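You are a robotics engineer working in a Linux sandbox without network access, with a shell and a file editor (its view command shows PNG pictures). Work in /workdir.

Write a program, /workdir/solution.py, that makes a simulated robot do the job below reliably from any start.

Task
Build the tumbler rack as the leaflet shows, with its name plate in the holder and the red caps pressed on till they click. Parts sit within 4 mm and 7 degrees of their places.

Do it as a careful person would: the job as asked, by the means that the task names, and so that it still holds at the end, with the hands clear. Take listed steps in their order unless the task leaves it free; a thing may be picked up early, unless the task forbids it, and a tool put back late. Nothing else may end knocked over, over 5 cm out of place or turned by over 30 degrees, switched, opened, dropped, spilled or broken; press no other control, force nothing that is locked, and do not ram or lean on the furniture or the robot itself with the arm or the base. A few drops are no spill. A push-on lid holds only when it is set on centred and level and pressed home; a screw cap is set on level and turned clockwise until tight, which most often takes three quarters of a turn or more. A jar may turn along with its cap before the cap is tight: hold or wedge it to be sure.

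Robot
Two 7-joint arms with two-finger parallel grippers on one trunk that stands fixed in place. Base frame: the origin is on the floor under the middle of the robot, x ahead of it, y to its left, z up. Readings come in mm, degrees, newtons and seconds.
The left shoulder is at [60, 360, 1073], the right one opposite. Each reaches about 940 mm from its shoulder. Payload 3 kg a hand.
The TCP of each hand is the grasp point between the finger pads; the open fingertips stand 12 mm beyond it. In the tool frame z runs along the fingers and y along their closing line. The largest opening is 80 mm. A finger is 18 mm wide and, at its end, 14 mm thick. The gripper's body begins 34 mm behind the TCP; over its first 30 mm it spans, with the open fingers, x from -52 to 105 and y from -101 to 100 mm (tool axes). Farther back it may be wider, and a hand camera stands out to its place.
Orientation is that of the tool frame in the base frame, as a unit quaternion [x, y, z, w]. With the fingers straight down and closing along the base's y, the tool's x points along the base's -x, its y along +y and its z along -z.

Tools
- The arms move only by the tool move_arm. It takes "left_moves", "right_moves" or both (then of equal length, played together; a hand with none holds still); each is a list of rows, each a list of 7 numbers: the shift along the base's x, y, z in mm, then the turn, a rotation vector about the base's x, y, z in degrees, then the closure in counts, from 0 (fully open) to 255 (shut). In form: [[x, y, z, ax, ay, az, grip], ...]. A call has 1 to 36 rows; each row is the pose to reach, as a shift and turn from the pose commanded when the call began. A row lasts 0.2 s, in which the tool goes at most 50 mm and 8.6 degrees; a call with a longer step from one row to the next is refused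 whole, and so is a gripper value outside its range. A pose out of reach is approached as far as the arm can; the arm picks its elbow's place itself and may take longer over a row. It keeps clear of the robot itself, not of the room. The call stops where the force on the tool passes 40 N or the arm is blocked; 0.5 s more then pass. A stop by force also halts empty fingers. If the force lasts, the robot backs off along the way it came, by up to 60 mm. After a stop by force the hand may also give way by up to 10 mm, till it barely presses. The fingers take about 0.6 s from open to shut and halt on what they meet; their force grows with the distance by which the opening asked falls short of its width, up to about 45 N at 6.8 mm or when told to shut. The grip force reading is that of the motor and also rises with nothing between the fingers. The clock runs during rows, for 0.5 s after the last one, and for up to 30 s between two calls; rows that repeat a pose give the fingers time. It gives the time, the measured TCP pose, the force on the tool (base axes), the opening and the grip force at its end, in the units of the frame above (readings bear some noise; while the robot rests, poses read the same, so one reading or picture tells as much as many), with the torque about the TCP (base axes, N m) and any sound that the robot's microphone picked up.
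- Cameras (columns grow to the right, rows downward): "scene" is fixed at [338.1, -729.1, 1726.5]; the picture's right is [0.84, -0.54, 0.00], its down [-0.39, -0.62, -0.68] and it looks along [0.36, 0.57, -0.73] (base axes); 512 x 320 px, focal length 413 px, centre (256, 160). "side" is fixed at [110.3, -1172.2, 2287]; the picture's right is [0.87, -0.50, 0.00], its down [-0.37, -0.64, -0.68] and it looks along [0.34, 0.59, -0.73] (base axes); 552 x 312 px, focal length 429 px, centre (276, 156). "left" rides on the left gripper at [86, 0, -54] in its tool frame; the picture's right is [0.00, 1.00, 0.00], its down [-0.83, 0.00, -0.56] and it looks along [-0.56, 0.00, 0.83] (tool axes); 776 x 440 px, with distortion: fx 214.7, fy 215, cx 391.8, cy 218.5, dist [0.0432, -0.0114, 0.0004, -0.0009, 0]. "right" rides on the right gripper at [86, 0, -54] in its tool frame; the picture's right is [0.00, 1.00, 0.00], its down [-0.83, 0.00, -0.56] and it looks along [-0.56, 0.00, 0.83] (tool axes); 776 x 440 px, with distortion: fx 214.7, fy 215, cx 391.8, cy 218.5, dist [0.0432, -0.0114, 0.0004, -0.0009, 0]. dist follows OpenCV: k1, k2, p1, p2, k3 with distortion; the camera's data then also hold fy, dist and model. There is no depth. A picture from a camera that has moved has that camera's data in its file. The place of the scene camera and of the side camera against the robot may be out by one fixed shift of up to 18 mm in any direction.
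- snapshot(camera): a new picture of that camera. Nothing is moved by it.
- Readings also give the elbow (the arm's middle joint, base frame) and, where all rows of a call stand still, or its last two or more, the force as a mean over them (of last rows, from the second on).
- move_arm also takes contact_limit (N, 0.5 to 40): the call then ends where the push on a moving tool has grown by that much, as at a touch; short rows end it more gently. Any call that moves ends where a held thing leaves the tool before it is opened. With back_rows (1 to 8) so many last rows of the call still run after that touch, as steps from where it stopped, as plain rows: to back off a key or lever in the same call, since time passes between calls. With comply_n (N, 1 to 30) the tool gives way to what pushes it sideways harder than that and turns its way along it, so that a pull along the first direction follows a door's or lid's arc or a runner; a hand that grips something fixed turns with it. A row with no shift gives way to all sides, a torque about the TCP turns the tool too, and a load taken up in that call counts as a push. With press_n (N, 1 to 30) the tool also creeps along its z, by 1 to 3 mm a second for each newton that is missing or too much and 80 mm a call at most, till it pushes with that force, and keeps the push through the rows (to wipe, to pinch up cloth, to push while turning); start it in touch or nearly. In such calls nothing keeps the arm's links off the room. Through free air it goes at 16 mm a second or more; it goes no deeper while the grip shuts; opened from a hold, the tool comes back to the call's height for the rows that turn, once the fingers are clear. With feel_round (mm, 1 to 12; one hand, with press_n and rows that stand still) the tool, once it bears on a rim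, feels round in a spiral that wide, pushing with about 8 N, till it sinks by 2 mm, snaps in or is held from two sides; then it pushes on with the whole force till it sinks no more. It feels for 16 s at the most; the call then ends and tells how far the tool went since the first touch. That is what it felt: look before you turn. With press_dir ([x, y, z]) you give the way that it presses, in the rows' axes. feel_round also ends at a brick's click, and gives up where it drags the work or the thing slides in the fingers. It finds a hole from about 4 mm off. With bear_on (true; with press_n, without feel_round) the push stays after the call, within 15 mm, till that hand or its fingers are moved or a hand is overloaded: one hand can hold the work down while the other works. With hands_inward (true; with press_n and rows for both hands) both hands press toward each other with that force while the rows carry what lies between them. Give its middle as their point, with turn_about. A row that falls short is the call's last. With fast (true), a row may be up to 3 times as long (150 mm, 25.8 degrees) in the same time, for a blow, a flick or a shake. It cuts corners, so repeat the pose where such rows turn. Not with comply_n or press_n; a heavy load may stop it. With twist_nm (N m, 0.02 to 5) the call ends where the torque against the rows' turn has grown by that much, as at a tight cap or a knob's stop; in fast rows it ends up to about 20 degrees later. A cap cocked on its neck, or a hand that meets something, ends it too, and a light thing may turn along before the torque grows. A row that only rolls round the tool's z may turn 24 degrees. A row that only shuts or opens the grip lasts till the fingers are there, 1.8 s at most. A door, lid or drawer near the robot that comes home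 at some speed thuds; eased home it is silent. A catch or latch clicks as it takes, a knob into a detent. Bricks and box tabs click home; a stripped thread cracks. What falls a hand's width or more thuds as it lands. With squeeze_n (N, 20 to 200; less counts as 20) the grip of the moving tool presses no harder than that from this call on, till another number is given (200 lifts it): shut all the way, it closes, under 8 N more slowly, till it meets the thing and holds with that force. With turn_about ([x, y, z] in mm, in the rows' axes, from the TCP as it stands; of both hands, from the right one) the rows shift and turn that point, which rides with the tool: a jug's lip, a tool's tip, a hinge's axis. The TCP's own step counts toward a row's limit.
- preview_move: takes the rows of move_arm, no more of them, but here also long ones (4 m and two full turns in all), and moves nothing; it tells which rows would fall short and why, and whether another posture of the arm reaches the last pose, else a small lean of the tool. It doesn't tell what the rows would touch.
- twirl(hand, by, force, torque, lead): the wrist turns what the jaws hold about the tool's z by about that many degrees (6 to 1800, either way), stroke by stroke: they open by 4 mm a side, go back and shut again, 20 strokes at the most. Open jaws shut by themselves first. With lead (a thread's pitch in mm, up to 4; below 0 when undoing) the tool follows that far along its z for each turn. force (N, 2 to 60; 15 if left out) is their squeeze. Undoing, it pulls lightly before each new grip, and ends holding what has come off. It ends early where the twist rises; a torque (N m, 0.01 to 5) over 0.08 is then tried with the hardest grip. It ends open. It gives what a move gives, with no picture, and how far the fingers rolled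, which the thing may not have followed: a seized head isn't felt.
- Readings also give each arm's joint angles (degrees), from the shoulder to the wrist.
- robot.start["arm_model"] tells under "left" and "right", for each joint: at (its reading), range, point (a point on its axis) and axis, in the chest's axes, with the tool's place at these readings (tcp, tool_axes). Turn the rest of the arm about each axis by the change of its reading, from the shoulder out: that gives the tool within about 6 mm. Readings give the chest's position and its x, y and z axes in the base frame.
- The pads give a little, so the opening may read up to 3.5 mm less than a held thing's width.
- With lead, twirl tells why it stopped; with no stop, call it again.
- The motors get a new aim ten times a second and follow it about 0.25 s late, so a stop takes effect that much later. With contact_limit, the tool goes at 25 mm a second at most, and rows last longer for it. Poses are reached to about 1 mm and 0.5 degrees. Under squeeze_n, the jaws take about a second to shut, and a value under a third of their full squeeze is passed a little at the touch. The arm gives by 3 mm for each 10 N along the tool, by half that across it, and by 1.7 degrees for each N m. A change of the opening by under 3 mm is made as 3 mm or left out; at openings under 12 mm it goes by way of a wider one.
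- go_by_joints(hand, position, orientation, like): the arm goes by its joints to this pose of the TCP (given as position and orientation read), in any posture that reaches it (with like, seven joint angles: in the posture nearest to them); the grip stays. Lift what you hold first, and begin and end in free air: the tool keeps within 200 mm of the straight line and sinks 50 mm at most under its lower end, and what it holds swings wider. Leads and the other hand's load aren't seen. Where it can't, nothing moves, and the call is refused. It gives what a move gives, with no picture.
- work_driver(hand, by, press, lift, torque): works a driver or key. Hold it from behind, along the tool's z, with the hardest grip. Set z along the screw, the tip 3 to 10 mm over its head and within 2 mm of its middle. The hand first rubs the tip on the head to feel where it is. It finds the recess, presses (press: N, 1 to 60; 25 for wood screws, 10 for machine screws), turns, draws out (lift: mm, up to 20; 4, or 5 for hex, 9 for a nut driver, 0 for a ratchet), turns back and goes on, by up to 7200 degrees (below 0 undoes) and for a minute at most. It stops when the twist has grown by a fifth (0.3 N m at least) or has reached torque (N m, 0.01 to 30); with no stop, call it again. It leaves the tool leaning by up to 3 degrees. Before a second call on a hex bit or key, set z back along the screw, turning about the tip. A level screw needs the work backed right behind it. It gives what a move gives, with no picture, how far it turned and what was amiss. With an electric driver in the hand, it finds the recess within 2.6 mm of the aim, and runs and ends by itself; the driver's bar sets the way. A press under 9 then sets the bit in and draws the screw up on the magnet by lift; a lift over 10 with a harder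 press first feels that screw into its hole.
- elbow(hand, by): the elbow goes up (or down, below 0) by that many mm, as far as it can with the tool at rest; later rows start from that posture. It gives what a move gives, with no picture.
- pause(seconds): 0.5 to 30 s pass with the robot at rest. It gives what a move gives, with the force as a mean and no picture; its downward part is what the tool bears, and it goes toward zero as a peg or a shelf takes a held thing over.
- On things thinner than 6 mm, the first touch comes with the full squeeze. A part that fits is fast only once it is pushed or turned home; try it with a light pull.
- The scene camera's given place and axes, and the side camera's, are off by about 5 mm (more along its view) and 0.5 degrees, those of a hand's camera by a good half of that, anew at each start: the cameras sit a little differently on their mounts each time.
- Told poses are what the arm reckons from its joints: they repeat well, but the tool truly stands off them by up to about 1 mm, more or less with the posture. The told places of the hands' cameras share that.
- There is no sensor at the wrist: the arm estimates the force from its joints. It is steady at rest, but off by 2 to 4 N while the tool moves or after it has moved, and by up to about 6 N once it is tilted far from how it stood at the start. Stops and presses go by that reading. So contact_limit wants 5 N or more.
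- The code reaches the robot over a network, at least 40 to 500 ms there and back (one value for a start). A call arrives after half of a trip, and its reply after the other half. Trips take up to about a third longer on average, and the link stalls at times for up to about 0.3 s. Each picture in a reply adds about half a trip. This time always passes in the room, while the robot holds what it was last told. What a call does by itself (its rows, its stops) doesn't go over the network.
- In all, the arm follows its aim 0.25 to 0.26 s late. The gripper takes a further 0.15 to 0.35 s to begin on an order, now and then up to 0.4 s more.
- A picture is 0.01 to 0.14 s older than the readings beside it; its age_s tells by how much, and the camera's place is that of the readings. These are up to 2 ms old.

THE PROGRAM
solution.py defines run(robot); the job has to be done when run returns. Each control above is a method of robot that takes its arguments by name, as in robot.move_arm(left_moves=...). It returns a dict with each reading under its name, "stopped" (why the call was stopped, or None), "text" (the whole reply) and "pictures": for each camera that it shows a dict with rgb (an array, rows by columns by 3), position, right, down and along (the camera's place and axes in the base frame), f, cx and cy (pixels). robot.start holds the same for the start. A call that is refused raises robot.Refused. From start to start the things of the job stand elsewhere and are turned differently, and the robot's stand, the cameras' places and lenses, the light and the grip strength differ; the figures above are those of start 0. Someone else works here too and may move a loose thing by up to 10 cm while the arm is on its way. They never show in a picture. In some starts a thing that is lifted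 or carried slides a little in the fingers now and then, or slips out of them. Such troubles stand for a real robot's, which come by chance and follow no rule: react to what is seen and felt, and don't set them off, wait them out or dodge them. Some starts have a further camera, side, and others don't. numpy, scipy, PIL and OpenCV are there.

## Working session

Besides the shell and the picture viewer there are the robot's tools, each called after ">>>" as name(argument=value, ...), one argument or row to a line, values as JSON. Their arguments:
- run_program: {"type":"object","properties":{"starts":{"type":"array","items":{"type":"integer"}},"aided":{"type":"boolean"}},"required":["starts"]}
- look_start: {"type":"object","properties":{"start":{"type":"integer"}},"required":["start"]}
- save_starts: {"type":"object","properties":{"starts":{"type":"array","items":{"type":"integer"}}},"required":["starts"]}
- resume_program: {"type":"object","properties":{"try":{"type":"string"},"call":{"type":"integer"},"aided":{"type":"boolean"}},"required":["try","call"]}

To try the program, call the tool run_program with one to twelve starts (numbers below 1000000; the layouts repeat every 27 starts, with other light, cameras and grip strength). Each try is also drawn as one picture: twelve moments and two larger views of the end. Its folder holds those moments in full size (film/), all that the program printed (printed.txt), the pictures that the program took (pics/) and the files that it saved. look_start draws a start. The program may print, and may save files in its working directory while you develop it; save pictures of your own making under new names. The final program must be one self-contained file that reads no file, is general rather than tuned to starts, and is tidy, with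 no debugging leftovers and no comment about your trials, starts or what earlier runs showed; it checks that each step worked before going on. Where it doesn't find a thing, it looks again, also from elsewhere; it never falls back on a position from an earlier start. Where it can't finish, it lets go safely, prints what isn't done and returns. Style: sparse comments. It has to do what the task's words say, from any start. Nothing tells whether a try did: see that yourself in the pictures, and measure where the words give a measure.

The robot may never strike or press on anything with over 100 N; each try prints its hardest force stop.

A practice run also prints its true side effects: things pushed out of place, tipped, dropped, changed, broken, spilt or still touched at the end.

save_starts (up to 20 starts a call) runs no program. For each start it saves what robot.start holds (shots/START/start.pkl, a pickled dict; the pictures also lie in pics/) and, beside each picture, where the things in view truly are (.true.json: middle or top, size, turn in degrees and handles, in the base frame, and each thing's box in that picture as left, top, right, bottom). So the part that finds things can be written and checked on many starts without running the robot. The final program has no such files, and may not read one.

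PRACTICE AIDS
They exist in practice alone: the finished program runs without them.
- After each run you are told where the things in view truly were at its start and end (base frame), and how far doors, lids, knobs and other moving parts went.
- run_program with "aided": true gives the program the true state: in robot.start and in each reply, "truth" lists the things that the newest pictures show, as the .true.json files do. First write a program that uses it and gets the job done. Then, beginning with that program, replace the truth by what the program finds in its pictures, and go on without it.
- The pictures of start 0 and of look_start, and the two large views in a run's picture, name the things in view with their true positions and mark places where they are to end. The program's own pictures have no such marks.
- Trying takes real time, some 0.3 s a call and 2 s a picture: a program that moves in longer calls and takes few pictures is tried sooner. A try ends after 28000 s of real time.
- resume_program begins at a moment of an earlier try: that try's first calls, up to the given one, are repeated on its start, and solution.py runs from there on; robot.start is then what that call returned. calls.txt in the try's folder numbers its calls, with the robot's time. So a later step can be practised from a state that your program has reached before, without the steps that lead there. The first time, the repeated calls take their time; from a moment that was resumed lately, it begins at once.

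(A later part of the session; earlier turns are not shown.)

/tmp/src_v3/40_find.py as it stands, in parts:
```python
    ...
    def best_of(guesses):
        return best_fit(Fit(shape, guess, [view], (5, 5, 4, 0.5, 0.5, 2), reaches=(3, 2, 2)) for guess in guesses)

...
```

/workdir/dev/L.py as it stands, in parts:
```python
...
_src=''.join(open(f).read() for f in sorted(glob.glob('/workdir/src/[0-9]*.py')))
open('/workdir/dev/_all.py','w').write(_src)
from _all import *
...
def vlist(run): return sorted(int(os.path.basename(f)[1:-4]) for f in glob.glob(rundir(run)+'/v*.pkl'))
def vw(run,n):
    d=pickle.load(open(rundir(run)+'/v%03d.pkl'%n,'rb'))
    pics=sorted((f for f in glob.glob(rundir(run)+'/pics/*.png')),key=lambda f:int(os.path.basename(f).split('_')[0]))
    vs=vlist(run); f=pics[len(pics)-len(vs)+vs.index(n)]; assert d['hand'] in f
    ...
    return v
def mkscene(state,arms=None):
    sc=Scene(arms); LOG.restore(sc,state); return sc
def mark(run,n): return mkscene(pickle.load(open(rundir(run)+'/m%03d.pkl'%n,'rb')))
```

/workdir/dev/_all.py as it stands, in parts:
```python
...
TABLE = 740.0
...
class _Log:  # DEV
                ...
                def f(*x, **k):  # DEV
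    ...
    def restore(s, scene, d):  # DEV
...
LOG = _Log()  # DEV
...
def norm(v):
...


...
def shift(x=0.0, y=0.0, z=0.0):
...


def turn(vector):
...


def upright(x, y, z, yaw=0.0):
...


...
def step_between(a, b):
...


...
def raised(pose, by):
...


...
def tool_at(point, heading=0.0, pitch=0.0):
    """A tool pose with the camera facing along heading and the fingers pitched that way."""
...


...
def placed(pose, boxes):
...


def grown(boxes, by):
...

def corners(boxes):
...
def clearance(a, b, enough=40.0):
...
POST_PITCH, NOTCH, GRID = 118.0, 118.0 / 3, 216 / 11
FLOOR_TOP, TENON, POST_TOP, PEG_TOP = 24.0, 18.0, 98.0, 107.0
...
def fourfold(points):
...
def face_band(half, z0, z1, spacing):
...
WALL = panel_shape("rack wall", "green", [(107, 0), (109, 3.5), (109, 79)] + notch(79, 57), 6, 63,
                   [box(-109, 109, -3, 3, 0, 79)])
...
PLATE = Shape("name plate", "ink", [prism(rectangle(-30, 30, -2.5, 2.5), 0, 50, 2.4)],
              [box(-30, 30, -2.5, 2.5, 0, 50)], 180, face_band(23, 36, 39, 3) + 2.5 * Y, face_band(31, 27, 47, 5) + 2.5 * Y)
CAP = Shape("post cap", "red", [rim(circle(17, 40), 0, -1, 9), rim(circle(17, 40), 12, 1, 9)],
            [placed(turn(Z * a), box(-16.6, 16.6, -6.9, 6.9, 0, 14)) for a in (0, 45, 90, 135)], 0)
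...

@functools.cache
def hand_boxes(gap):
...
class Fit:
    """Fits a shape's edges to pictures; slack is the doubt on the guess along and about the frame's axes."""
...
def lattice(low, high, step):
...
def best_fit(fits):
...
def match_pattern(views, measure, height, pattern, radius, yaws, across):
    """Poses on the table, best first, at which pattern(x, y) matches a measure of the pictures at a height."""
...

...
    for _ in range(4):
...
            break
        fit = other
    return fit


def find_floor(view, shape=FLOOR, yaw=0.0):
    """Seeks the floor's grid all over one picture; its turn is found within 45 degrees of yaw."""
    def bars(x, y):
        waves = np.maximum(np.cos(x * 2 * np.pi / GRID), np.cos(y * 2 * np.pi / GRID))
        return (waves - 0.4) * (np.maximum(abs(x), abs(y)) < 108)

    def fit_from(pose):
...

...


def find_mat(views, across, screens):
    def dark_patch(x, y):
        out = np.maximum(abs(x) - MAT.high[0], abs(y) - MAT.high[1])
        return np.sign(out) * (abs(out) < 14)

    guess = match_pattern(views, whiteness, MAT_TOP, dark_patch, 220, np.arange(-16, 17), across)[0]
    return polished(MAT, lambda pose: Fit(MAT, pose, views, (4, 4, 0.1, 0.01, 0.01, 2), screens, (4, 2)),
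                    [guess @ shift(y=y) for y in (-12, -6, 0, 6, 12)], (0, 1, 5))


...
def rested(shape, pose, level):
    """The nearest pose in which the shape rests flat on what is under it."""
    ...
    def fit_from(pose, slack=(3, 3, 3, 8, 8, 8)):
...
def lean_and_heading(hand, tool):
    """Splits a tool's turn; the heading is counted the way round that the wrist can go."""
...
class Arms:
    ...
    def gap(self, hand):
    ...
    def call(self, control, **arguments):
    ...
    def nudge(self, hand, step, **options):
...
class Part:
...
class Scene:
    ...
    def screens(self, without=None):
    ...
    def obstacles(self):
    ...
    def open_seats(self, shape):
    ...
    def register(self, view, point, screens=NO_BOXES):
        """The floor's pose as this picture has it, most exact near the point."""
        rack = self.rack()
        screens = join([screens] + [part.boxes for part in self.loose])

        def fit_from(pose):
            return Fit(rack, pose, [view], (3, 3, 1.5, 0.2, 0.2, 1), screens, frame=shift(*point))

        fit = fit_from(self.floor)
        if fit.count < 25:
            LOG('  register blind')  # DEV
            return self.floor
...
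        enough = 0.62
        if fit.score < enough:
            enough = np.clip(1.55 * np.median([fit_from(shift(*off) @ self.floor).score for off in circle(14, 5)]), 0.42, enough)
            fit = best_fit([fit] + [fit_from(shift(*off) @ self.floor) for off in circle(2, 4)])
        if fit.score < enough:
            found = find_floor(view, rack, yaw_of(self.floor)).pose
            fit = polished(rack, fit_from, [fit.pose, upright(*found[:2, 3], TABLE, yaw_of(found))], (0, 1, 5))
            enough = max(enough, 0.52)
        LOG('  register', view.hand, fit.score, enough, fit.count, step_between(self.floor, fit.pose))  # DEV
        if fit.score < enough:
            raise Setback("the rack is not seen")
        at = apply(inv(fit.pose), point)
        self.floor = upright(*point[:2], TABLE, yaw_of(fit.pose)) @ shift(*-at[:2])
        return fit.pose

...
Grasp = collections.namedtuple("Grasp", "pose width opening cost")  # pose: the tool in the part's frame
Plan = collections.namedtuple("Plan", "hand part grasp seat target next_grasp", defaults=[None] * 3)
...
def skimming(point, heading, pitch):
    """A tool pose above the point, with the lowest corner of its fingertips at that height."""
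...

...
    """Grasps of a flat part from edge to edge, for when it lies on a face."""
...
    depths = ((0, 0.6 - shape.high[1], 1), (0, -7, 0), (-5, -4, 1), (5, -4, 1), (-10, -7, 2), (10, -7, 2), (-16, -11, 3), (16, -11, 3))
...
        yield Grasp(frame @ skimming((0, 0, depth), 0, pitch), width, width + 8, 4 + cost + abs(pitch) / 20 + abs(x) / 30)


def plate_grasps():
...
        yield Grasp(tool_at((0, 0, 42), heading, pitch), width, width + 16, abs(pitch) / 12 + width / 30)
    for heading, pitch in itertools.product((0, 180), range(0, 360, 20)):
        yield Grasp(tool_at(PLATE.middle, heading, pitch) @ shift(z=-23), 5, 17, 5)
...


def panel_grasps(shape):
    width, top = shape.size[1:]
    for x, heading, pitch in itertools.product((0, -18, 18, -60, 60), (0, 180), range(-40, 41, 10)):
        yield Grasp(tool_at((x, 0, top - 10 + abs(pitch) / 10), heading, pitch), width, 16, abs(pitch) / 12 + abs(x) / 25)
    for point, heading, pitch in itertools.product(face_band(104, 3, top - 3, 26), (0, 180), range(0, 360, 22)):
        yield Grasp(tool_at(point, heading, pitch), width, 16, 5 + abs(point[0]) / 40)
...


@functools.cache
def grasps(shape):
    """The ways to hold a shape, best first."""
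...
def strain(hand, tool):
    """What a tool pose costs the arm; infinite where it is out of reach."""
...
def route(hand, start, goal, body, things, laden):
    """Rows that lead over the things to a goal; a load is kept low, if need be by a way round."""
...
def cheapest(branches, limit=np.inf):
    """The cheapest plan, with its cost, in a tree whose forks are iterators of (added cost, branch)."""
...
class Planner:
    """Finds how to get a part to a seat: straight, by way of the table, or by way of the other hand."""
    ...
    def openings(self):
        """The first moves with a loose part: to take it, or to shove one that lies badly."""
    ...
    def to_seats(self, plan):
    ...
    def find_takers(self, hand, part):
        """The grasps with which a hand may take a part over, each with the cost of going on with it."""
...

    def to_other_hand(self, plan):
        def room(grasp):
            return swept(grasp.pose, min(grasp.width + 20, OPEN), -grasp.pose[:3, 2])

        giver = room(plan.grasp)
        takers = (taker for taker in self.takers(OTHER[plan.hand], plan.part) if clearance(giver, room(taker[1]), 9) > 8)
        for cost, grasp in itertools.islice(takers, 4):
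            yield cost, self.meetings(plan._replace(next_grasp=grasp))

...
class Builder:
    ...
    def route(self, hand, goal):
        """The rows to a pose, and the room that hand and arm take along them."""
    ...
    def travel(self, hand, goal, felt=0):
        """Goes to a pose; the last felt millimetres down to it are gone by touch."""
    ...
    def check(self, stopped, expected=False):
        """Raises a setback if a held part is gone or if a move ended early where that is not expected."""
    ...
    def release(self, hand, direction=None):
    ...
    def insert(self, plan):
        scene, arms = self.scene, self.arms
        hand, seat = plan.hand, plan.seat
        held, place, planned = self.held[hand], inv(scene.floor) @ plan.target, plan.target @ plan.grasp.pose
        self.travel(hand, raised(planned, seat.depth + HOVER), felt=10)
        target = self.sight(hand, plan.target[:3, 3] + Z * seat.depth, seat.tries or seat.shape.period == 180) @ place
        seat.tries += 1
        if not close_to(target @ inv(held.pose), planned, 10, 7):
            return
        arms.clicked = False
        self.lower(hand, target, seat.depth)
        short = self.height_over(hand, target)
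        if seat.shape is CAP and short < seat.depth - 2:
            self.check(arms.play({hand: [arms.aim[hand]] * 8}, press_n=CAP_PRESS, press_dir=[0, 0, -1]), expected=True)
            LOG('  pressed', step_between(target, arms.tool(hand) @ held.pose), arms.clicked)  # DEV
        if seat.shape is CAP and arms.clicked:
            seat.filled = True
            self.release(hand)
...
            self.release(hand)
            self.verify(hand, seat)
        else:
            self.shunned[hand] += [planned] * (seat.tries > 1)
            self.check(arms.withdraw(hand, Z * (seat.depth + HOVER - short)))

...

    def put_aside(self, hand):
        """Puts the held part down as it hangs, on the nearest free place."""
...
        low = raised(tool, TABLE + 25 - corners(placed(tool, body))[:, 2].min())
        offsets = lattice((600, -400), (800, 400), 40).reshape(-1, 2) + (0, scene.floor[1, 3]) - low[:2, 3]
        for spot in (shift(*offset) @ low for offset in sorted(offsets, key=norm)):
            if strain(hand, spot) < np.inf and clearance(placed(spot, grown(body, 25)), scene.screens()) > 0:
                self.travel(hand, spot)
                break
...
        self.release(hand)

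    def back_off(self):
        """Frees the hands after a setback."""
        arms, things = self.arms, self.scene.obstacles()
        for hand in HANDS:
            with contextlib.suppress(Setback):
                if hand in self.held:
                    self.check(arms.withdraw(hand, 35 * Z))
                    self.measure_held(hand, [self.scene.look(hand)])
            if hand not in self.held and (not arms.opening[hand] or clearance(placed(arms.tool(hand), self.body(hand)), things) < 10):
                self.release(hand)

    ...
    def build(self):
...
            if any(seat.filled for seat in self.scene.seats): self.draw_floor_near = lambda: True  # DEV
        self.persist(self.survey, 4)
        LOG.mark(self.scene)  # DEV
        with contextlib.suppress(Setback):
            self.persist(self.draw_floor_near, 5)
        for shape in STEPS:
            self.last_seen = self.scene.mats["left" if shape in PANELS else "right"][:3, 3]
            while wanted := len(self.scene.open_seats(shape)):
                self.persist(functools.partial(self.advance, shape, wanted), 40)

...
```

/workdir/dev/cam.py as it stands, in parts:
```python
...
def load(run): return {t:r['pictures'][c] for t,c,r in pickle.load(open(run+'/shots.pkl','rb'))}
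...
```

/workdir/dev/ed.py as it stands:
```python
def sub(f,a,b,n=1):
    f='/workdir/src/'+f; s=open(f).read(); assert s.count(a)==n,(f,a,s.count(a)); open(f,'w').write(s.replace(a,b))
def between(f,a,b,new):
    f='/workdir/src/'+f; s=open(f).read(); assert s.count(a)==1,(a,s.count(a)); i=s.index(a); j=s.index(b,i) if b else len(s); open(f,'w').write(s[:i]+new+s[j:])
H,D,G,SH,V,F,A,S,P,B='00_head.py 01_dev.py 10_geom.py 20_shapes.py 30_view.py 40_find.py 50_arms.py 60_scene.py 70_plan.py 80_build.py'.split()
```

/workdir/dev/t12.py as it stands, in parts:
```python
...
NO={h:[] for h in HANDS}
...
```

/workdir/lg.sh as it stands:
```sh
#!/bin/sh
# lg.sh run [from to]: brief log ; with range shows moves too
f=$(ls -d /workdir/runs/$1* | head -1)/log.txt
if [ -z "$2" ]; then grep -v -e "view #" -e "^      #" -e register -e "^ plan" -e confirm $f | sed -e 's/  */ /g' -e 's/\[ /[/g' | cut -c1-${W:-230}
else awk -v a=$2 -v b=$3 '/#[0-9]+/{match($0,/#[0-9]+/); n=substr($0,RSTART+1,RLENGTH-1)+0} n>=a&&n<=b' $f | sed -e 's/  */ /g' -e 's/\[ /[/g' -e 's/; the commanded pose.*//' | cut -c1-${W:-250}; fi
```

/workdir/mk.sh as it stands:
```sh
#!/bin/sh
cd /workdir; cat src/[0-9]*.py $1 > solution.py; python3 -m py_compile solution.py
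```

```bash
cd /workdir && cp -r src /tmp/src_v3 && cat > /tmp/e.py <<'E'
import sys; sys.path.insert(0,'/workdir/dev')
from ed import *
between(F,"    def best_of(guesses):","def find_mat(",'''    def fit_from(pose):
        return Fit(shape, pose, [view], (5, 5, 4, 0.5, 0.5, 2), reaches=(3, 2, 2))

    guesses = match_pattern([view], contrast, FLOOR_TOP, bars, 156, yaw + np.arange(-45, 45, 1.5), (-340, 340))[:6]
    return on_right_bars(fit_from, best_fit(map(fit_from, guesses)))


''')
sub(F,"def find_floor(view",'''def on_right_bars(fit_from, fit):
    """A fit to the floor's grid may be out by whole bars; steps on while that betters it."""
    for _ in range(4):
        other = best_fit(fit_from(fit.pose @ shift(*step)) for step in fourfold([(GRID, 0), (GRID, GRID)]))
        if other.score < fit.score + 0.02 or other.count < 200:
            break
        fit = other
    return fit


def find_floor(view''')
sub(S,"""        enough = 0.62
""","""        if len(self.open_seats(WALL)) > 2:
            fit = on_right_bars(fit_from, fit)
        enough = 0.62
""")
sub(B,"elif seat.shape is not CAP and short < 3:","elif seat.shape is not CAP and -2.3 < short < 3:")
between(P,"def span_grasps(","@functools.cache",'''def span_grasps(shape, spots, heading, pitches):
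    """Grasps of a flat part from edge to edge, for when it lies on a face."""
    width = shape.size[0 if heading else 2]
    depths = ((0, 0.6 - shape.high[1], 1), (0, -7, 0), (-5, -4, 1), (5, -4, 1), (-10, -7, 2), (10, -7, 2), (-16, -11, 3), (16, -11, 3))
    for face, (x, z), about, pitch, (skew, depth, cost) in itertools.product((-90, 90), spots, (0, 180), pitches, depths):
        frame = shift(x, 0, z) @ turn(X * face) @ turn(Z * (heading + about)) @ turn(X * skew)
        yield Grasp(frame @ skimming((0, 0, depth), 0, pitch), width, width + 8, 4 + cost + abs(pitch) / 20 + abs(x) / 30)


def plate_grasps():
    for (heading, width), pitch in itertools.product(((0, 5), (90, 60), (180, 5), (270, 60)), range(-60, 61, 10)):
        yield Grasp(tool_at((0, 0, 42), heading, pitch), width, width + 16, abs(pitch) / 12 + width / 30)
    for heading, pitch in itertools.product((0, 180), range(0, 360, 20)):
        yield Grasp(tool_at(PLATE.middle, heading, pitch) @ shift(z=-23), 5, 17, 5)
    yield from span_grasps(PLATE, ((0, 25), (-16, 25), (16, 25)), 0, (0, -20, 20, -35, 35))
    yield from span_grasps(PLATE, ((0, 11), (0, 25), (0, 35)), 90, (0, -20, 20, -35, 35, -45, 45))


def panel_grasps(shape):
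    width, top = shape.size[1:]
    for x, heading, pitch in itertools.product((0, -18, 18, -60, 60), (0, 180), range(-40, 41, 10)):
        yield Grasp(tool_at((x, 0, top - 10 + abs(pitch) / 10), heading, pitch), width, 16, abs(pitch) / 12 + abs(x) / 25)
    for point, heading, pitch in itertools.product(face_band(104, 3, top - 3, 26), (0, 180), range(0, 360, 22)):
        yield Grasp(tool_at(point, heading, pitch), width, 16, 5 + abs(point[0]) / 40)
    yield from span_grasps(shape, [(x, top / 2) for x in (0, -18, 18, -58, 58, -77, 77, -96, 96)], 0, (0, -20, 20, -35, 35))


''')
between(P,"        costs = [grasp.cost + min(15","    def to_other_hand",'''        takers = [(grasp.cost + cheapest(self.to_seats(Plan(hand, part, grasp)))[0], grasp)
                  for grasp in itertools.islice(filter(from_above, grasps(self.shape)), 100)]
        return sorted((taker for taker in takers if taker[0] < np.inf), key=lambda taker: taker[0])

''')
between(B,"    def put_aside(","    def back_off",'''    def put_aside(self, hand):
        """Puts the held part down as it hangs, on the nearest free place."""
        scene, arms, body = self.scene, self.arms, self.body(hand)
        tool = arms.tool(hand)
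        if tool[2, 2] > -0.6:
            tool = tool_at(tool[:3, 3], lean_and_heading(hand, tool)[3])
        low = raised(tool, TABLE + 25 - corners(placed(tool, body))[:, 2].min())
        offsets = lattice((600, -400), (800, 400), 40).reshape(-1, 2) + (0, scene.floor[1, 3]) - low[:2, 3]
        for spot in (shift(*offset) @ low for offset in sorted(offsets, key=norm)):
            if strain(hand, spot) < np.inf and clearance(placed(spot, grown(body, 25)), scene.screens()) > 0:
                self.travel(hand, spot)
                break
        self.check(arms.nudge(hand, Z * (TABLE - arms.aim[hand][2, 3]), contact_limit=6), expected=True)
        self.release(hand)

''')
sub(B,"""        if os.path.exists('/workdir/resume.pkl') and self.arms.reading['time_s'] > 1:  # DEV
            LOG.restore(self.scene, pickle.load(open('/workdir/resume.pkl', 'rb'))); self.survey = lambda: True  # DEV
""","""        if self.arms.reading['time_s'] > 1:  # DEV
            name = min(os.listdir('/workdir/resume'), key=lambda n: abs(float(n[:-4]) - self.arms.reading['time_s'])); LOG('RESUME', name, self.arms.reading['time_s'])  # DEV
            LOG.restore(self.scene, pickle.load(open('/workdir/resume/' + name, 'rb'))); self.survey = lambda: True  # DEV
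""")
E
python3 /tmp/e.py && mkdir -p resume && cat > rs.sh <<'E'
#!/bin/sh
# rs.sh run call : registers a mark for resuming
d=$(ls -d /workdir/runs/$1* | head -1); n=$(printf %03d $2); t=$(awk -v n=${3:-$2} '$1==n{print $2}' $d/calls.txt); cp $d/m$n.pkl /workdir/resume/$t.pkl; echo $d $2 $t
E
chmod +x rs.sh; cat > dev/drops.py <<'E'


_cfg = __import__('json').load(open('/workdir/cfg.json'))
_travel, _persist = Builder.travel, Builder.persist
_done, _rng = set(), []
def _dropping(self, hand, goal, felt=0):
    if not _rng: _rng.append(np.random.default_rng(int(self.arms.reading['time_s'] * 10) + _cfg.get('seed', 0)))
    held = self.held.get(hand)
    key = held and (held.shape.name, len(self.scene.open_seats(held.shape)))
    if held and felt and key not in _done and key[1] in _cfg['drop'].get(key[0], []):
        _done.add(key)
        rows = self.route(hand, raised(goal, felt))[0]
        k = max(1, int(len(rows) * _rng[0].uniform(*_cfg.get('share', (0.15, 0.7)))))
        arms = self.arms
        shut = arms.rows(hand, rows[:k + 3]); arms.opening[hand] = arms.gap(hand) + 14
        both = shut[:k] + arms.rows(hand, rows[:k + 3])[k:]
        arms.call('move_arm', **{hand + '_moves': both[:36]}); arms.aim[hand] = arms.tool(hand)
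        LOG('DROP', key, k, len(rows), arms.tool(hand) @ held.pose)
        self.check('left the tool')
    _travel(self, hand, goal, felt)
Builder.travel = _dropping
STEPS = [s for s in STEPS if s.name not in _cfg.get('skip', [])]
PATIENCE = 2
def _short(self, action, rounds): _persist(self, action, min(rounds, 14))
Builder.persist = _short
E
echo '{"drop":{"rack wall":[4,3,2,1],"lower divider":[2,1],"upper divider":[2,1],"name plate":[1]},"skip":["post cap"]}' > cfg.json; ./mk.sh dev/drops.py
for r in 52 53; do grep -A1 MARK runs/023_start$r/log.txt | grep -v '^--' | paste - - | awk '{printf "%s:%s%s ", $2,$7,$8}'; echo; done; head -3 runs/023_start53/calls.txt
cd dev; cat > t34.py <<'E'
from t12 import *
rng=np.random.default_rng(0)
for run,n in (('023_start39',69),('022_start48',19)):
  sc=mark(run,n)
  for k in range(8):
    x,y=rng.uniform(600,740),rng.uniform(-250,0); 
    pose=rested(PLATE,upright(x,y,751,rng.uniform(0,360))@turn(X*90),sc.level)
    if clearance(placed(pose,PLATE.boxes),sc.obstacles())<-1: continue
    sc.loose=[p for p in sc.loose if p.shape is not PLATE]+[Part(PLATE,pose)]
    t=time.time(); cost,p=cheapest(Planner(sc,PLATE,NO).openings())
    print(pose[:3,3],pose[:2,2],'%.1f'%cost,p and (p.hand,'seat' if p.seat else 'HAND' if p.next_grasp else 'shove',p.grasp.pose[:3,3],lean_and_heading(p.hand,p.target@p.grasp.pose).round()),'%.0fs'%(time.time()-t))
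E
python3 t34.py
cat > t35.py <<'E'
from L import *
for run in ('023_start59','023_start52','023_start53'):
    o=[]
    for n in vlist(run)[8:30]:
        v=vw(run,n); sc=mkscene(v.state); f=sc.floor.copy(); t=time.time()
        if len(sc.open_seats(WALL))<3: break
        LOG.file=open('/dev/null','w')
        try: sc.register(v,f[:3,3]); o.append('%d:%.0f(%.1fs)'%(n,norm(step_between(f,sc.floor)[:2]),time.time()-t))
        except Setback: o.append('%d:X'%n)
    print(run,*o)
E
python3 t35.py
```

```text
12:off[-82.3 19:nameplate 40:cornerpost 58:cornerpost 75:cornerpost 92:cornerpost 109:rackwall 131:rackwall 152:rackwall 173:rackwall 207:lowerdivider 228:lowerdivider 249:upperdivider 270:upperdivider 291:postcap 309:postcap 322:t506r 345:postcap 362:postcap 368:t586r 
12:off[-86. 19:nameplate 40:cornerpost 58:cornerpost 75:cornerpost 92:cornerpost 109:rackwall 131:rackwall 152:rackwall 173:rackwall 194:lowerdivider 215:lowerdivider 236:upperdivider 260:upperdivider 281:postcap 299:postcap 317:postcap 334:postcap 
1 1.7 s move_arm
2 1.9 s snapshot
3 2.3 s snapshot
[602.31 -46.68 766.5 ] [-0.52 -0.85] 8.7 ('right', 'seat', array([ 0. , 13.4, 35. ]), array([  5., -55.,   0., 185.])) 0s
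[684.93 -67.63 766.5 ] [-0.27  0.96] 8.6 ('left', 'seat', array([ 0.  , 12.79, 35.  ]), array([   6.,  -70.,    0., -175.])) 0s
[ 641.96 -144.33  750.5 ] [ 0.18 -0.98] 9.0 ('right', 'seat', array([ 0.  , 12.79, 35.  ]), array([  6., -70.,   0., 185.])) 0s
[617.4  -82.34 766.5 ] [-0.8  0.6] 8.6 ('left', 'seat', array([ 0. , 13.4, 35. ]), array([   5.,  -55.,    0., -175.])) 0s
[ 686.15 -154.08  750.5 ] [-0.02 -1.  ] 24.9 ('right', 'HAND', array([ 0.  , 12.79, 11.  ]), array([ 35.,  20.,  -0., 120.])) 1s
[737.32 -78.61 766.5 ] [-0.81  0.59] 24.4 ('right', 'HAND', array([ 0.  , 12.79, 11.  ]), array([ 35.,  20.,  -0., 120.])) 1s
[ 724.64 -193.21  750.5 ] [-0.7   0.72] 24.6 ('right', 'HAND', array([ 0.  , 12.79, 11.  ]), array([ 35.,  20.,  -0., 120.])) 1s
023_start59 14:0(0.2s) 19:17(0.3s) 24:1(0.1s) 34:20(0.3s) 35:20(0.3s) 40:20(0.3s) 43:21(0.3s) 48:19(0.3s) 58:20(0.3s) 59:19(0.3s) 64:20(0.3s) 67:21(0.3s) 72:19(0.3s) 82:20(0.3s) 83:19(0.3s) 88:20(0.3s) 93:0(0.0s) 101:0(0.1s) 110:X 111:0(0.2s) 113:X 120:X
023_start52 14:1(0.1s) 19:12(0.4s) 24:0(0.1s) 34:X 35:0(0.1s) 40:1(0.1s) 45:0(0.1s) 53:0(0.1s) 58:0(0.0s) 62:0(0.0s) 70:0(0.1s) 75:1(0.1s) 79:0(0.1s) 87:0(0.2s) 92:0(0.2s) 96:0(0.0s) 104:1(0.2s) 109:1(0.2s) 115:0(0.1s) 125:0(0.2s) 126:0(0.2s) 131:0(0.2s)
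023_start53 14:1(0.1s) 19:10(0.4s) 24:0(0.1s) 34:2(0.2s) 35:0(0.1s) 40:0(0.1s) 45:0(0.0s) 53:1(0.1s) 58:0(0.0s) 62:0(0.0s) 70:1(0.1s) 75:1(0.1s) 79:2(0.1s) 87:1(0.2s) 92:1(0.2s) 96:0(0.0s) 104:1(0.2s) 109:X 115:1(0.1s) 125:2(0.2s) 126:1(0.2s) 131:1(0.2s)
```

```bash
cd /workdir && ./rs.sh 023_start53 109; ./rs.sh 023_start52 207; ./rs.sh 022_start48 155
```

```text
/workdir/runs/023_start53 109 196.5
/workdir/runs/023_start52 207 329.1
/workdir/runs/022_start48 155 272.6
```

>>> resume_program(
  try="023_start53",
  call=109,
)

```text
start 53: the program ran to its end; ended at 612 s after 195 calls; force stops 0; side effects: none; picture: runs/024_start53/film.png
truly, at the start (base frame, mm): rack floor middle [775.0, 25.0, 752.0], turned -90.0 degrees; corner post middle [865.0, -192.0, 803.0], turned -90.0 degrees; corner post middle [958.0, -359.0, 793.0], turned -76.0 degrees; corner post middle [865.0, -316.0, 803.0], turned -90.0 degrees; corner post middle [803.0, -322.0, 801.0], turned 126.0 degrees; rack wall middle [781.0, 449.0, 788.0], turned -4.0 degrees; rack wall middle [779.0, 418.0, 788.0], turned -4.0 degrees; rack wall middle [777.0, 388.0, 788.0], turned -4.0 degrees; rack wall middle [775.0, 357.0, 788.0], turned -4.0 degrees; lower divider middle [773.0, 326.0, 787.0], turned -4.0 degrees; upper divider middle [769.0, 264.0, 787.0], turned -4.0 degrees; lower divider middle [771.0, 295.0, 787.0], turned -4.0 degrees; upper divider middle [767.0, 233.0, 787.0], turned -4.0 degrees; name plate middle [685.0, -285.0, 773.0], turned -90.0 degrees; post cap middle [800.0, -169.0, 755.0], turned -72.0 degrees; post cap middle [775.0, -254.0, 755.0], turned -90.0 degrees
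truly, at the end (base frame, mm): rack floor middle [698.0, 3.0, 752.0], turned -89.0 degrees; corner post middle [585.0, 120.0, 800.0], turned -90.0 degrees; corner post middle [589.0, -116.0, 800.0], turned 1.0 degrees; corner post middle [825.0, -113.0, 800.0], turned -89.0 degrees; corner post middle [822.0, 123.0, 800.0], turned -179.0 degrees; rack wall middle [707.0, -115.0, 804.0], turned 1.0 degrees; rack wall middle [752.0, 274.0, 788.0], turned -3.0 degrees; rack wall middle [588.0, 2.0, 804.0], turned -89.0 degrees; rack wall middle [762.0, 111.0, 767.0], turned -66.0 degrees; lower divider middle [773.0, 326.0, 787.0], turned -4.0 degrees; upper divider middle [769.0, 262.0, 787.0], turned -4.0 degrees; lower divider middle [771.0, 294.0, 787.0], turned -4.0 degrees; upper divider middle [767.0, 233.0, 787.0], turned -4.0 degrees; name plate middle [563.0, 1.0, 771.0], turned -89.0 degrees; post cap middle [800.0, -169.0, 755.0], turned -72.0 degrees; post cap middle [775.0, -254.0, 755.0], turned -90.0 degrees
Setback: the rack wall slipped out.
Setback: the rack wall slipped out.
Setback: an arm was stopped.
Setback: an arm was stopped.
Setback: an arm was stopped.
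Giving up: too many tries have failed.
Not fitted: 2 x rack wall, 2 x lower divider, 2 x upper divider, 4 x post cap
```

>>> resume_program(
  try="023_start52",
  call=207,
)

```text
start 52: the program ran to its end; ended at 974 s after 326 calls; force stops 1, the hardest at 40 N; side effects: ts basket was pushed out of place; picture: runs/025_start52/film.png
truly, at the start (base frame, mm): rack floor middle [773.0, -35.0, 752.0], turned -98.0 degrees; corner post middle [865.0, -242.0, 803.0], turned -90.0 degrees; corner post middle [918.0, -379.0, 801.0], turned 156.0 degrees; corner post middle [865.0, -366.0, 803.0], turned -90.0 degrees; corner post middle [773.0, -299.0, 801.0], turned 42.0 degrees; rack wall middle [794.0, 409.0, 788.0], turned -4.0 degrees; rack wall middle [792.0, 378.0, 788.0], turned -4.0 degrees; rack wall middle [790.0, 347.0, 788.0], turned -4.0 degrees; rack wall middle [787.0, 316.0, 788.0], turned -4.0 degrees; lower divider middle [785.0, 285.0, 787.0], turned -4.0 degrees; upper divider middle [781.0, 224.0, 787.0], turned -4.0 degrees; lower divider middle [783.0, 254.0, 787.0], turned -4.0 degrees; upper divider middle [778.0, 193.0, 787.0], turned -4.0 degrees; name plate middle [685.0, -335.0, 773.0], turned -90.0 degrees; post cap middle [775.0, -242.0, 755.0], turned -90.0 degrees; post cap middle [914.0, -487.0, 747.0], turned -74.0 degrees
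truly, at the end (base frame, mm): rack floor middle [661.0, -190.0, 752.0], turned -84.0 degrees; corner post middle [538.0, -85.0, 800.0], turned -85.0 degrees; corner post middle [564.0, -320.0, 800.0], turned -173.0 degrees; corner post middle [799.0, -293.0, 800.0], turned -84.0 degrees; corner post middle [772.0, -59.0, 800.0], turned 98.0 degrees; rack wall middle [786.0, -177.0, 804.0], turned -84.0 degrees; rack wall middle [654.0, -73.0, 804.0], turned 6.0 degrees; rack wall middle [551.0, -204.0, 804.0], turned -84.0 degrees; rack wall middle [681.0, -308.0, 804.0], turned 6.0 degrees; lower divider middle [707.0, -186.0, 803.0], turned -84.0 degrees; upper divider middle [671.0, -214.0, 841.0], turned 7.0 degrees; lower divider middle [629.0, -195.0, 803.0], turned 96.0 degrees; upper divider middle [664.0, -151.0, 803.0], turned 6.0 degrees; name plate middle [527.0, -204.0, 771.0], turned -83.0 degrees; post cap middle [759.0, -360.0, 755.0], turned -77.0 degrees; post cap middle [922.0, -566.0, 748.0], turned -99.0 degrees
Setback: the lower divider slipped out.
Setback: the lower divider slipped out.
Setback: the fingers missed the lower divider.
Setback: the lower divider is no longer where it was.
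Setback: the upper divider slipped out.
Setback: the left arm fell short.
Setback: no way is found to bring the next upper divider to its place.
Setback: no way is found to bring the next upper divider to its place.
Setback: no way is found to bring the next upper divider to its place.
Giving up: too many tries have failed.
Not fitted: 1 x upper divider, 4 x post cap
```

```bash
cd /workdir; for r in runs/024* runs/025*; do stat -c '%y' $(ls $r/m*.pkl | head -1) $r/log.txt | cut -c12-19; done; ./lg.sh 024 | grep -v -e "^ still" -e "^ mat" -e "^ seated" -e unwound | cut -c1-215
```

```text
15:13:30
15:30:09
15:46:26
16:15:42
RESUME 196.5.pkl 196.50
MARK 0 347 s real
MARK 0 347 s real
PLAN rack wall left 10.80 from [774.9 357.4 748.6] yaw -3.8 tilt 0.2 to [823.6 4.9 764. ] yaw -89.3 tilt 0.0 seat grasp [-60. 0. 71.] (np.float64(6.0), 16) [-1. -20. 0. -4.] [-20. -0. 0. -89.] 209.22 10.62
DROP ('rack wall', 4) 16 27 [769.1 64.1 808.8] yaw -73.9 tilt 3.5
SETBACK the rack wall slipped out 
MARK 12 391 s real
 not rack wall [773.7 357. 747.8] yaw -3.5 tilt 0.2 0.29 184 0.81 0
 found rack wall [726.1 96.3 767.6] yaw -66.3 tilt 89.9 0.79 698 0.97 0
PLAN rack wall left 11.11 from [780.7 450.6 748.5] yaw -3.6 tilt 0.4 to [824.2 5.7 764. ] yaw -89.2 tilt 0.0 seat grasp [-60. 0. 71.] (np.float64(6.0), 16) [-1. -20. 0. -4.] [-20. -0. 0. -89.] 195.87 10.54
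 held 0.80 [80.2 77.2] 233 [-0.6 0.7 -0.7 -0.2 -0.1 -0.1] [0.3 0.3 0.3 0.2 0.1 0.2] [0.1 0. 0.2 -0. -0. -0.2]
 lowered [0.7 -0.1 6.6 -0.2 -0.3 -0.2]
 held 0.78 [79.4 72.3] 233 [0.1 -0.1 -0.2 0. -0.1 -0. ] [0.3 0.3 0.3 0.2 0.1 0.2] [0.1 0. 0.2 0. -0. -0.2]
 lowered [0.8 0.1 6.4 -0.2 0. 0.1]
 held 0.74 [75.5 68.7] 236 [0.2 0. 0.8 -0.1 0.3 0.1] [0.3 0.3 0.2 0.2 0.1 0.2] [-0.1 0. 0.1 0.1 0. -0.1]
 lowered [1.2 -0.8 0.4 0.1 -0.1 -0.2]
 inspect rack wall 0.85 94 1.00 [0.5 -0.5 0.2 0.3 0. -0.1]
MARK 62 622 s real
PLAN rack wall left 10.67 from [778.7 418.8 748.4] yaw -3.7 tilt 0.4 to [703.7 122.1 764. ] yaw 0.8 tilt 0.0 seat grasp [0. 0. 69.] (np.float64(6.0), 16) [-0. 0. 0. -4.] [0. -0. 0. 1.] 83.42 120.14
DROP ('rack wall', 3) 9 19 [728.8 220.3 840.7] yaw -0.9 tilt 0.1
SETBACK the rack wall slipped out 
MARK 73 657 s real
 not rack wall [779.4 373.3 748.2] yaw -4.1 tilt 1.2 0.31 587 0.44 0
 not rack wall [778.9 411.9 748.2] yaw -3.8 tilt 0.1 0.20 295 0.00 0
 not rack wall [774.6 450.8 747.8] yaw -2.8 tilt 0.1 0.15 322 0.03 0
 not rack wall [753.6 261.5 826.6] yaw -3.8 tilt 179.7 0.59 428 0.00 0
 not rack wall [755.9 261.4 826.7] yaw 176.3 tilt 179.9 0.59 421 0.00 0
 not rack wall [769.6 362.1 747.6] yaw -3.3 tilt 0.3 0.20 478 0.17 0
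 not rack wall [777.8 412.2 748.1] yaw -3.8 tilt 0.1 0.34 134 0.00 0
 not rack wall [783.3 454.4 748.1] yaw -3.5 tilt 0.1 0.18 162 0.03 0
 not rack wall [752.6 261.8 826.7] yaw 176.3 tilt 180.0 0.59 668 0.01 0
 not rack wall [774. 353.7 747.3] yaw -3.8 tilt 1.1 0.21 672 0.04 0
 not rack wall [777.7 412.3 747.8] yaw -3.8 tilt 0.0 0.24 368 0.00 0
 not rack wall [777.8 454.8 748.5] yaw -3.3 tilt 0.2 0.16 296 0.06 0
 not rack wall [672.9 619.7 819.5] yaw 61.1 tilt 179.9 0.21 366 0.25 0
 not rack wall [580.2 600. 818.9] yaw -17.8 tilt 180.0 0.23 131 0.52 0
 not rack wall [774. 353.7 747.3] yaw -3.8 tilt 1.1 0.21 672 0.04 0
 not rack wall [777.7 412.3 747.8] yaw -3.8 tilt 0.0 0.24 368 0.00 0
 not rack wall [777.8 454.8 748.5] yaw -3.3 tilt 0.2 0.16 296 0.06 0
 found rack wall [752.1 270.3 748.5] yaw -2.9 tilt 0.9 0.58 1453 0.85 0
PLAN rack wall left 7.82 from [776.8 388.1 748.4] yaw -3.8 tilt 0.2 to [824.2 6. 764. ] yaw -89.2 tilt 0.0 seat grasp [-60. 0. 73.] (np.float64(6.0), 16) [-3. -40. 0. -4.] [-40. -1. 0. -89.] 237.84 22.69
 held 0.79 [80.6 70. ] 234 [0.3 1.1 0.3 -0.3 0.1 -0.2] [0.3 0.3 0.2 0.2 0.1 0.3] [0.1 -0. 0.2 0. 0. -0.2]
 lowered [0.9 0.6 6.3 -0.1 -0.2 0. ]
 held 0.77 [79.7 65.8] 216 [-0.5 -0.1 0.6 0. 0.3 -0. ] [0.3 0.3 0.2 0.2 0.2 0.3] [-0.2 0.1 0.1 0.2 0. -0.1]
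 lowered [1.1 -0.4 3.3 0.2 -0.4 0.2]
 held 0.79 [80.6 73.6] 214 [-2.2 -0.4 -1.4 0.2 -2. 0.2] [0.3 0.3 0.3 0.2 0.2 0.3] [-0.1 0. -0. 0.1 0. 0. ]
 lowered [0.6 -1.1 3.9 0. -0.4 -0.1]
 held 0.80 [79.1 85. ] 220 [-2.2 0.2 -0.3 -0. -2. -0.1] [0.3 0.4 0.2 0.2 0.2 0.4] [0.1 0.1 0. 0. -0.1 -0. ]
 lowered [0.8 0.3 6.6 -0.2 -0.1 0.3]
 held 0.85 [84.1 87.9] 216 [0. -0.2 0.2 0.1 0.1 0.1] [0.3 0.3 0.2 0.2 0.1 0.3] [0.1 0.1 0. 0. -0.1 -0. ]
 lowered [0.6 -0.4 1.2 -0.1 -0.2 0.2]
 inspect rack wall 0.87 96 1.00 [-0.5 -0.2 0.3 0. 0.8 0.1]
MARK 167 1237 s real
PLAN rack wall left 12.47 from [752.1 270.3 748.5] yaw -2.9 tilt 0.9 to [823.8 5.1 764. ] yaw -89.1 tilt 0.0 seat grasp [-80.9 0. 76. ] (np.float64(6.0), 16) [-0. -22. 0. -3.] [-22. -0. 0. -89.] 252.20 18.76
SETBACK an arm was stopped 
MARK 176 1273 s real
PLAN rack wall left 13.29 from [754.3 270.4 747.9] yaw -2.6 tilt 0.8 to [823.8 5.1 764. ] yaw -89.1 tilt 0.0 seat grasp [-60. 0. 71.] (np.float64(6.0), 16) [-0. -20. 0. -183.] [-20. -0. 0. 91.] 224.30 10.81
SETBACK an arm was stopped 
MARK 185 1306 s real
PLAN rack wall left 12.02 from [751.8 269.2 748.1] yaw -3.1 tilt 0.9 to [704.1 121.3 764. ] yaw 0.9 tilt 0.0 seat grasp [0. 0. 69.] (np.float64(6.0), 16) [1. -0. 0. -3.] [0. -0. 0. 1.] 107.51 119.52
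SETBACK an arm was stopped 
```

View /workdir/runs/024_start53/film.png

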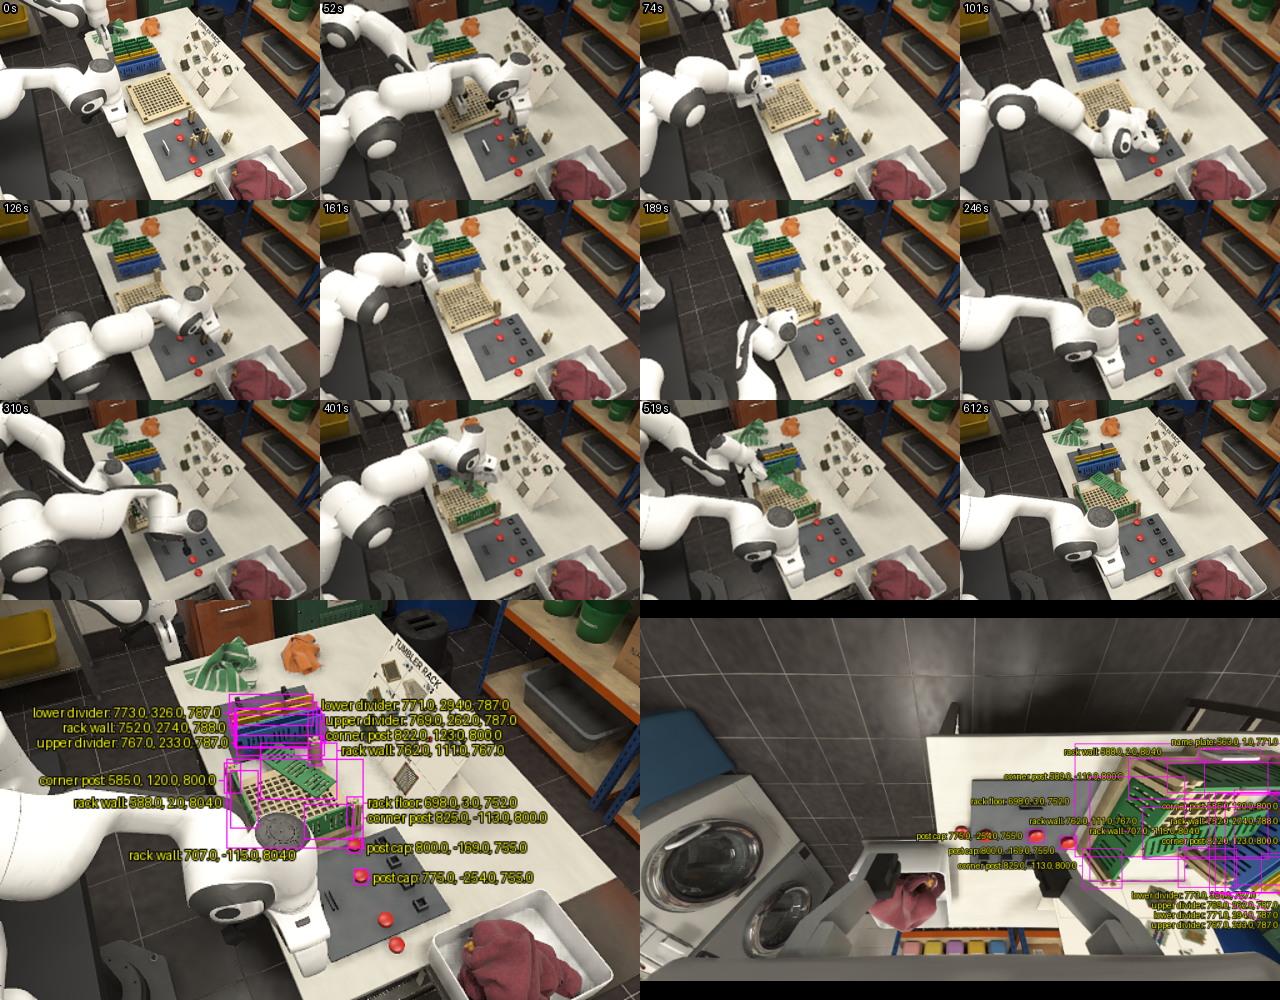

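```bash
cd /workdir && ./lg.sh 025 | grep -v -e "^ still" -e "^ mat" -e "^ seated" -e unwound | cut -c1-215 | head -52; grep -n -e "stopped" -e heard runs/025*/log.txt | grep -v "as much as" | sed -e 's/  */ /g' | cut -c1-330
```

```text
RESUME 329.1.pkl 329.10
MARK 0 780 s real
MARK 0 780 s real
PLAN lower divider left 4.68 from [785.2 285.2 748.3] yaw -4.2 tilt 0.2 to [748.6 -8.2 764. ] yaw -93.6 tilt 0.0 seat grasp [0. 0. 68.] (np.float64(5.0), 16) [-0. 0. 0. -4.] [-0. 0. 0. -94.] 75.63 25.65
DROP ('lower divider', 2) 3 19 [778.3 234.9 848.3] yaw -19.3 tilt 1.0
SETBACK the lower divider slipped out 
MARK 11 807 s real
 found lower divider [782.7 285.1 748.7] yaw -4.2 tilt 0.1 0.77 709 0.98 0
PLAN lower divider left 4.58 from [782.7 285.1 748.7] yaw -4.2 tilt 0.1 to [748.5 -7.4 764. ] yaw -93.4 tilt 0.0 seat grasp [0. 0. 68.] (np.float64(5.0), 16) [-0. 0. 0. -4.] [-0. 0. 0. -93.] 78.73 26.07
 held 0.84 [85.3 79.1] 283 [-0.3 0.2 0.3 -0.3 -0.2 -0.1] [0.3 0.3 0.2 0.5 0.1 0.1] [0. 0. 0. -0. -0. -0.]
 lowered [0.6 -0.1 -0.2 -0.1 0.1 -0.2]
 inspect lower divider 0.85 144 0.98 [0.5 0.2 -0. -0. -1.1 -0.2]
MARK 37 901 s real
PLAN lower divider left 4.03 from [782.8 254.2 748.2] yaw -4.2 tilt 0.2 to [669.9 -3.5 764. ] yaw -93.5 tilt 0.0 seat grasp [0. 0. 68.] (np.float64(5.0), 16) [-0. 0. 0. -4.] [-0. 0. 0. -94.] 74.25 96.37
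DROP ('lower divider', 1) 8 19 [721.9 114.9 864.9] yaw -52.7 tilt 0.4
SETBACK the lower divider slipped out 
MARK 48 935 s real
 not lower divider [780.2 237.2 749.1] yaw -4.3 tilt 0.1 0.17 620 0.20 0
 not lower divider [785.8 289.7 748.1] yaw -4.1 tilt 0.6 0.13 605 0.00 0
 not lower divider [780.2 237.2 749.1] yaw -4.3 tilt 0.1 0.17 620 0.20 0
 not lower divider [785.8 289.7 748.1] yaw -4.1 tilt 0.6 0.13 605 0.00 0
 found lower divider [754.6 174.7 837.4] yaw 121.5 tilt 85.4 0.83 1327 0.91 0
PLAN lower divider left 20.42 from [754.6 174.7 837.4] yaw 121.5 tilt 85.4 to [678. 23. 923.1] yaw -166.3 tilt 46.4 HANDOVER grasp [-58. -5.3 39. ] (np.float64(78.0), np.float64(86.0)) [-8. 0. 0. -59.] [-41. -18. 0.
SETBACK the fingers missed the lower divider 
MARK 70 1040 s real
PLAN lower divider left 20.81 from [754.6 174.4 837.5] yaw 121.6 tilt 85.3 to [686.9 22.6 923.5] yaw 163.1 tilt 47.2 HANDOVER grasp [96. -5.3 39. ] (np.float64(78.0), np.float64(86.0)) [-8. 0. 0. -59.] [-40. 15. 0. 
SETBACK the lower divider is no longer where it was 
MARK 74 1049 s real
 not lower divider [781.1 244.4 748.5] yaw -4.7 tilt 0.2 0.20 719 0.36 0
 not lower divider [783.9 285.4 747.7] yaw -3.7 tilt 0.2 0.17 613 0.16 0
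 found lower divider [789.7 193.4 834.6] yaw 110.6 tilt 86.7 0.79 778 0.93 0
PLAN lower divider left 21.41 from [789.7 193.4 834.6] yaw 110.6 tilt 86.7 to [676.6 21.2 922. ] yaw -165.7 tilt 44.1 HANDOVER grasp [-77. -8.3 39.7] (np.float64(78.0), np.float64(86.0)) [-7. -4. 0. -69.] [-39. -16.
 held 0.64 [47.3 79.6] 257 [0.9 0.9 0.7 -0.5 -0.4 -1.4] [1. 0.6 0.8 0.2 0.1 0.2] [0.1 -0.3 0.3 0. -0.3 0.3]
 held 0.81 [79.7 89.3] 244 [-0.6 -0.1 2.5 -0. -1.2 -0.1] [0.3 0.3 0.3 0.5 0.1 0.1] [0. 0.1 0. -0. -0.1 -0.1]
 lowered [0.5 -0.3 -0.2 0. -0.1 -0.1]
 inspect lower divider 0.93 146 1.00 [0.1 -0.6 -0.1 0.1 0.8 -0.1]
MARK 115 1213 s real
PLAN upper divider left 4.10 from [780.8 223.3 748.1] yaw -4.2 tilt 0.2 to [706.7 -44.7 764. ] yaw -3.6 tilt 0.0 seat grasp [0. 0. 68.] (np.float64(5.0), 16) [-0. 0. 0. -4.] [-0. -0. 0. -4.] 71.10 43.54
DROP ('upper divider', 2) 12 18 [709.1 -35.8 864.7] yaw -3.6 tilt 0.1
SETBACK the upper divider slipped out 
MARK 126 1256 s real
 not upper divider [780.1 226.2 747.7] yaw -3.2 tilt 0.3 0.13 468 0.02 0
 not upper divider [787.8 252.9 747.5] yaw -3.7 tilt 0.6 0.13 388 0.02 0
 not upper divider [777. 278.4 745.9] yaw -4.1 tilt 0.2 0.22 284 0.02 0
 not upper divider [789.8 344.9 748. ] yaw -4.0 tilt 0.1 0.25 181 0.02 0
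 not upper divider [779.8 226.2 748.1] yaw -3.2 tilt 0.3 0.14 474 0.02 0
 not upper divider [787.1 252.6 747.7] yaw -3.8 tilt 0.5 0.14 399 0.02 0
 not upper divider [783.5 277.4 747.9] yaw -4.1 tilt 0.3 0.16 313 0.09 0
 not upper divider [789. 345.5 748.1] yaw -3.7 tilt 0.1 0.23 252 0.02 0
 not upper divider [788.2 217.5 746.8] yaw -4.3 tilt 1.0 0.16 850 0.12 0
 not upper divider [783.3 227. 749.6] yaw -4.3 tilt 0.8 0.14 754 0.09 0
 not upper divider [1021.3 546.2 740. ] yaw -162.7 tilt 0.1 0.26 450 0.16 0
98: #68 t440 l 1 [756.1 108.1 860. ] [ -8. -0. -58.] err [ 0.3 0.2 1. 0.4 -0.6 0. ] F [-0.6 2.5 3. ] gap 36.80 q [ -9 54 38 80 -29 53 -26] stopped in row 1 (left hand): the force on the tool passed its limit at 40 N (the readings are from after the stop); the commanded pose is now the measured one
```

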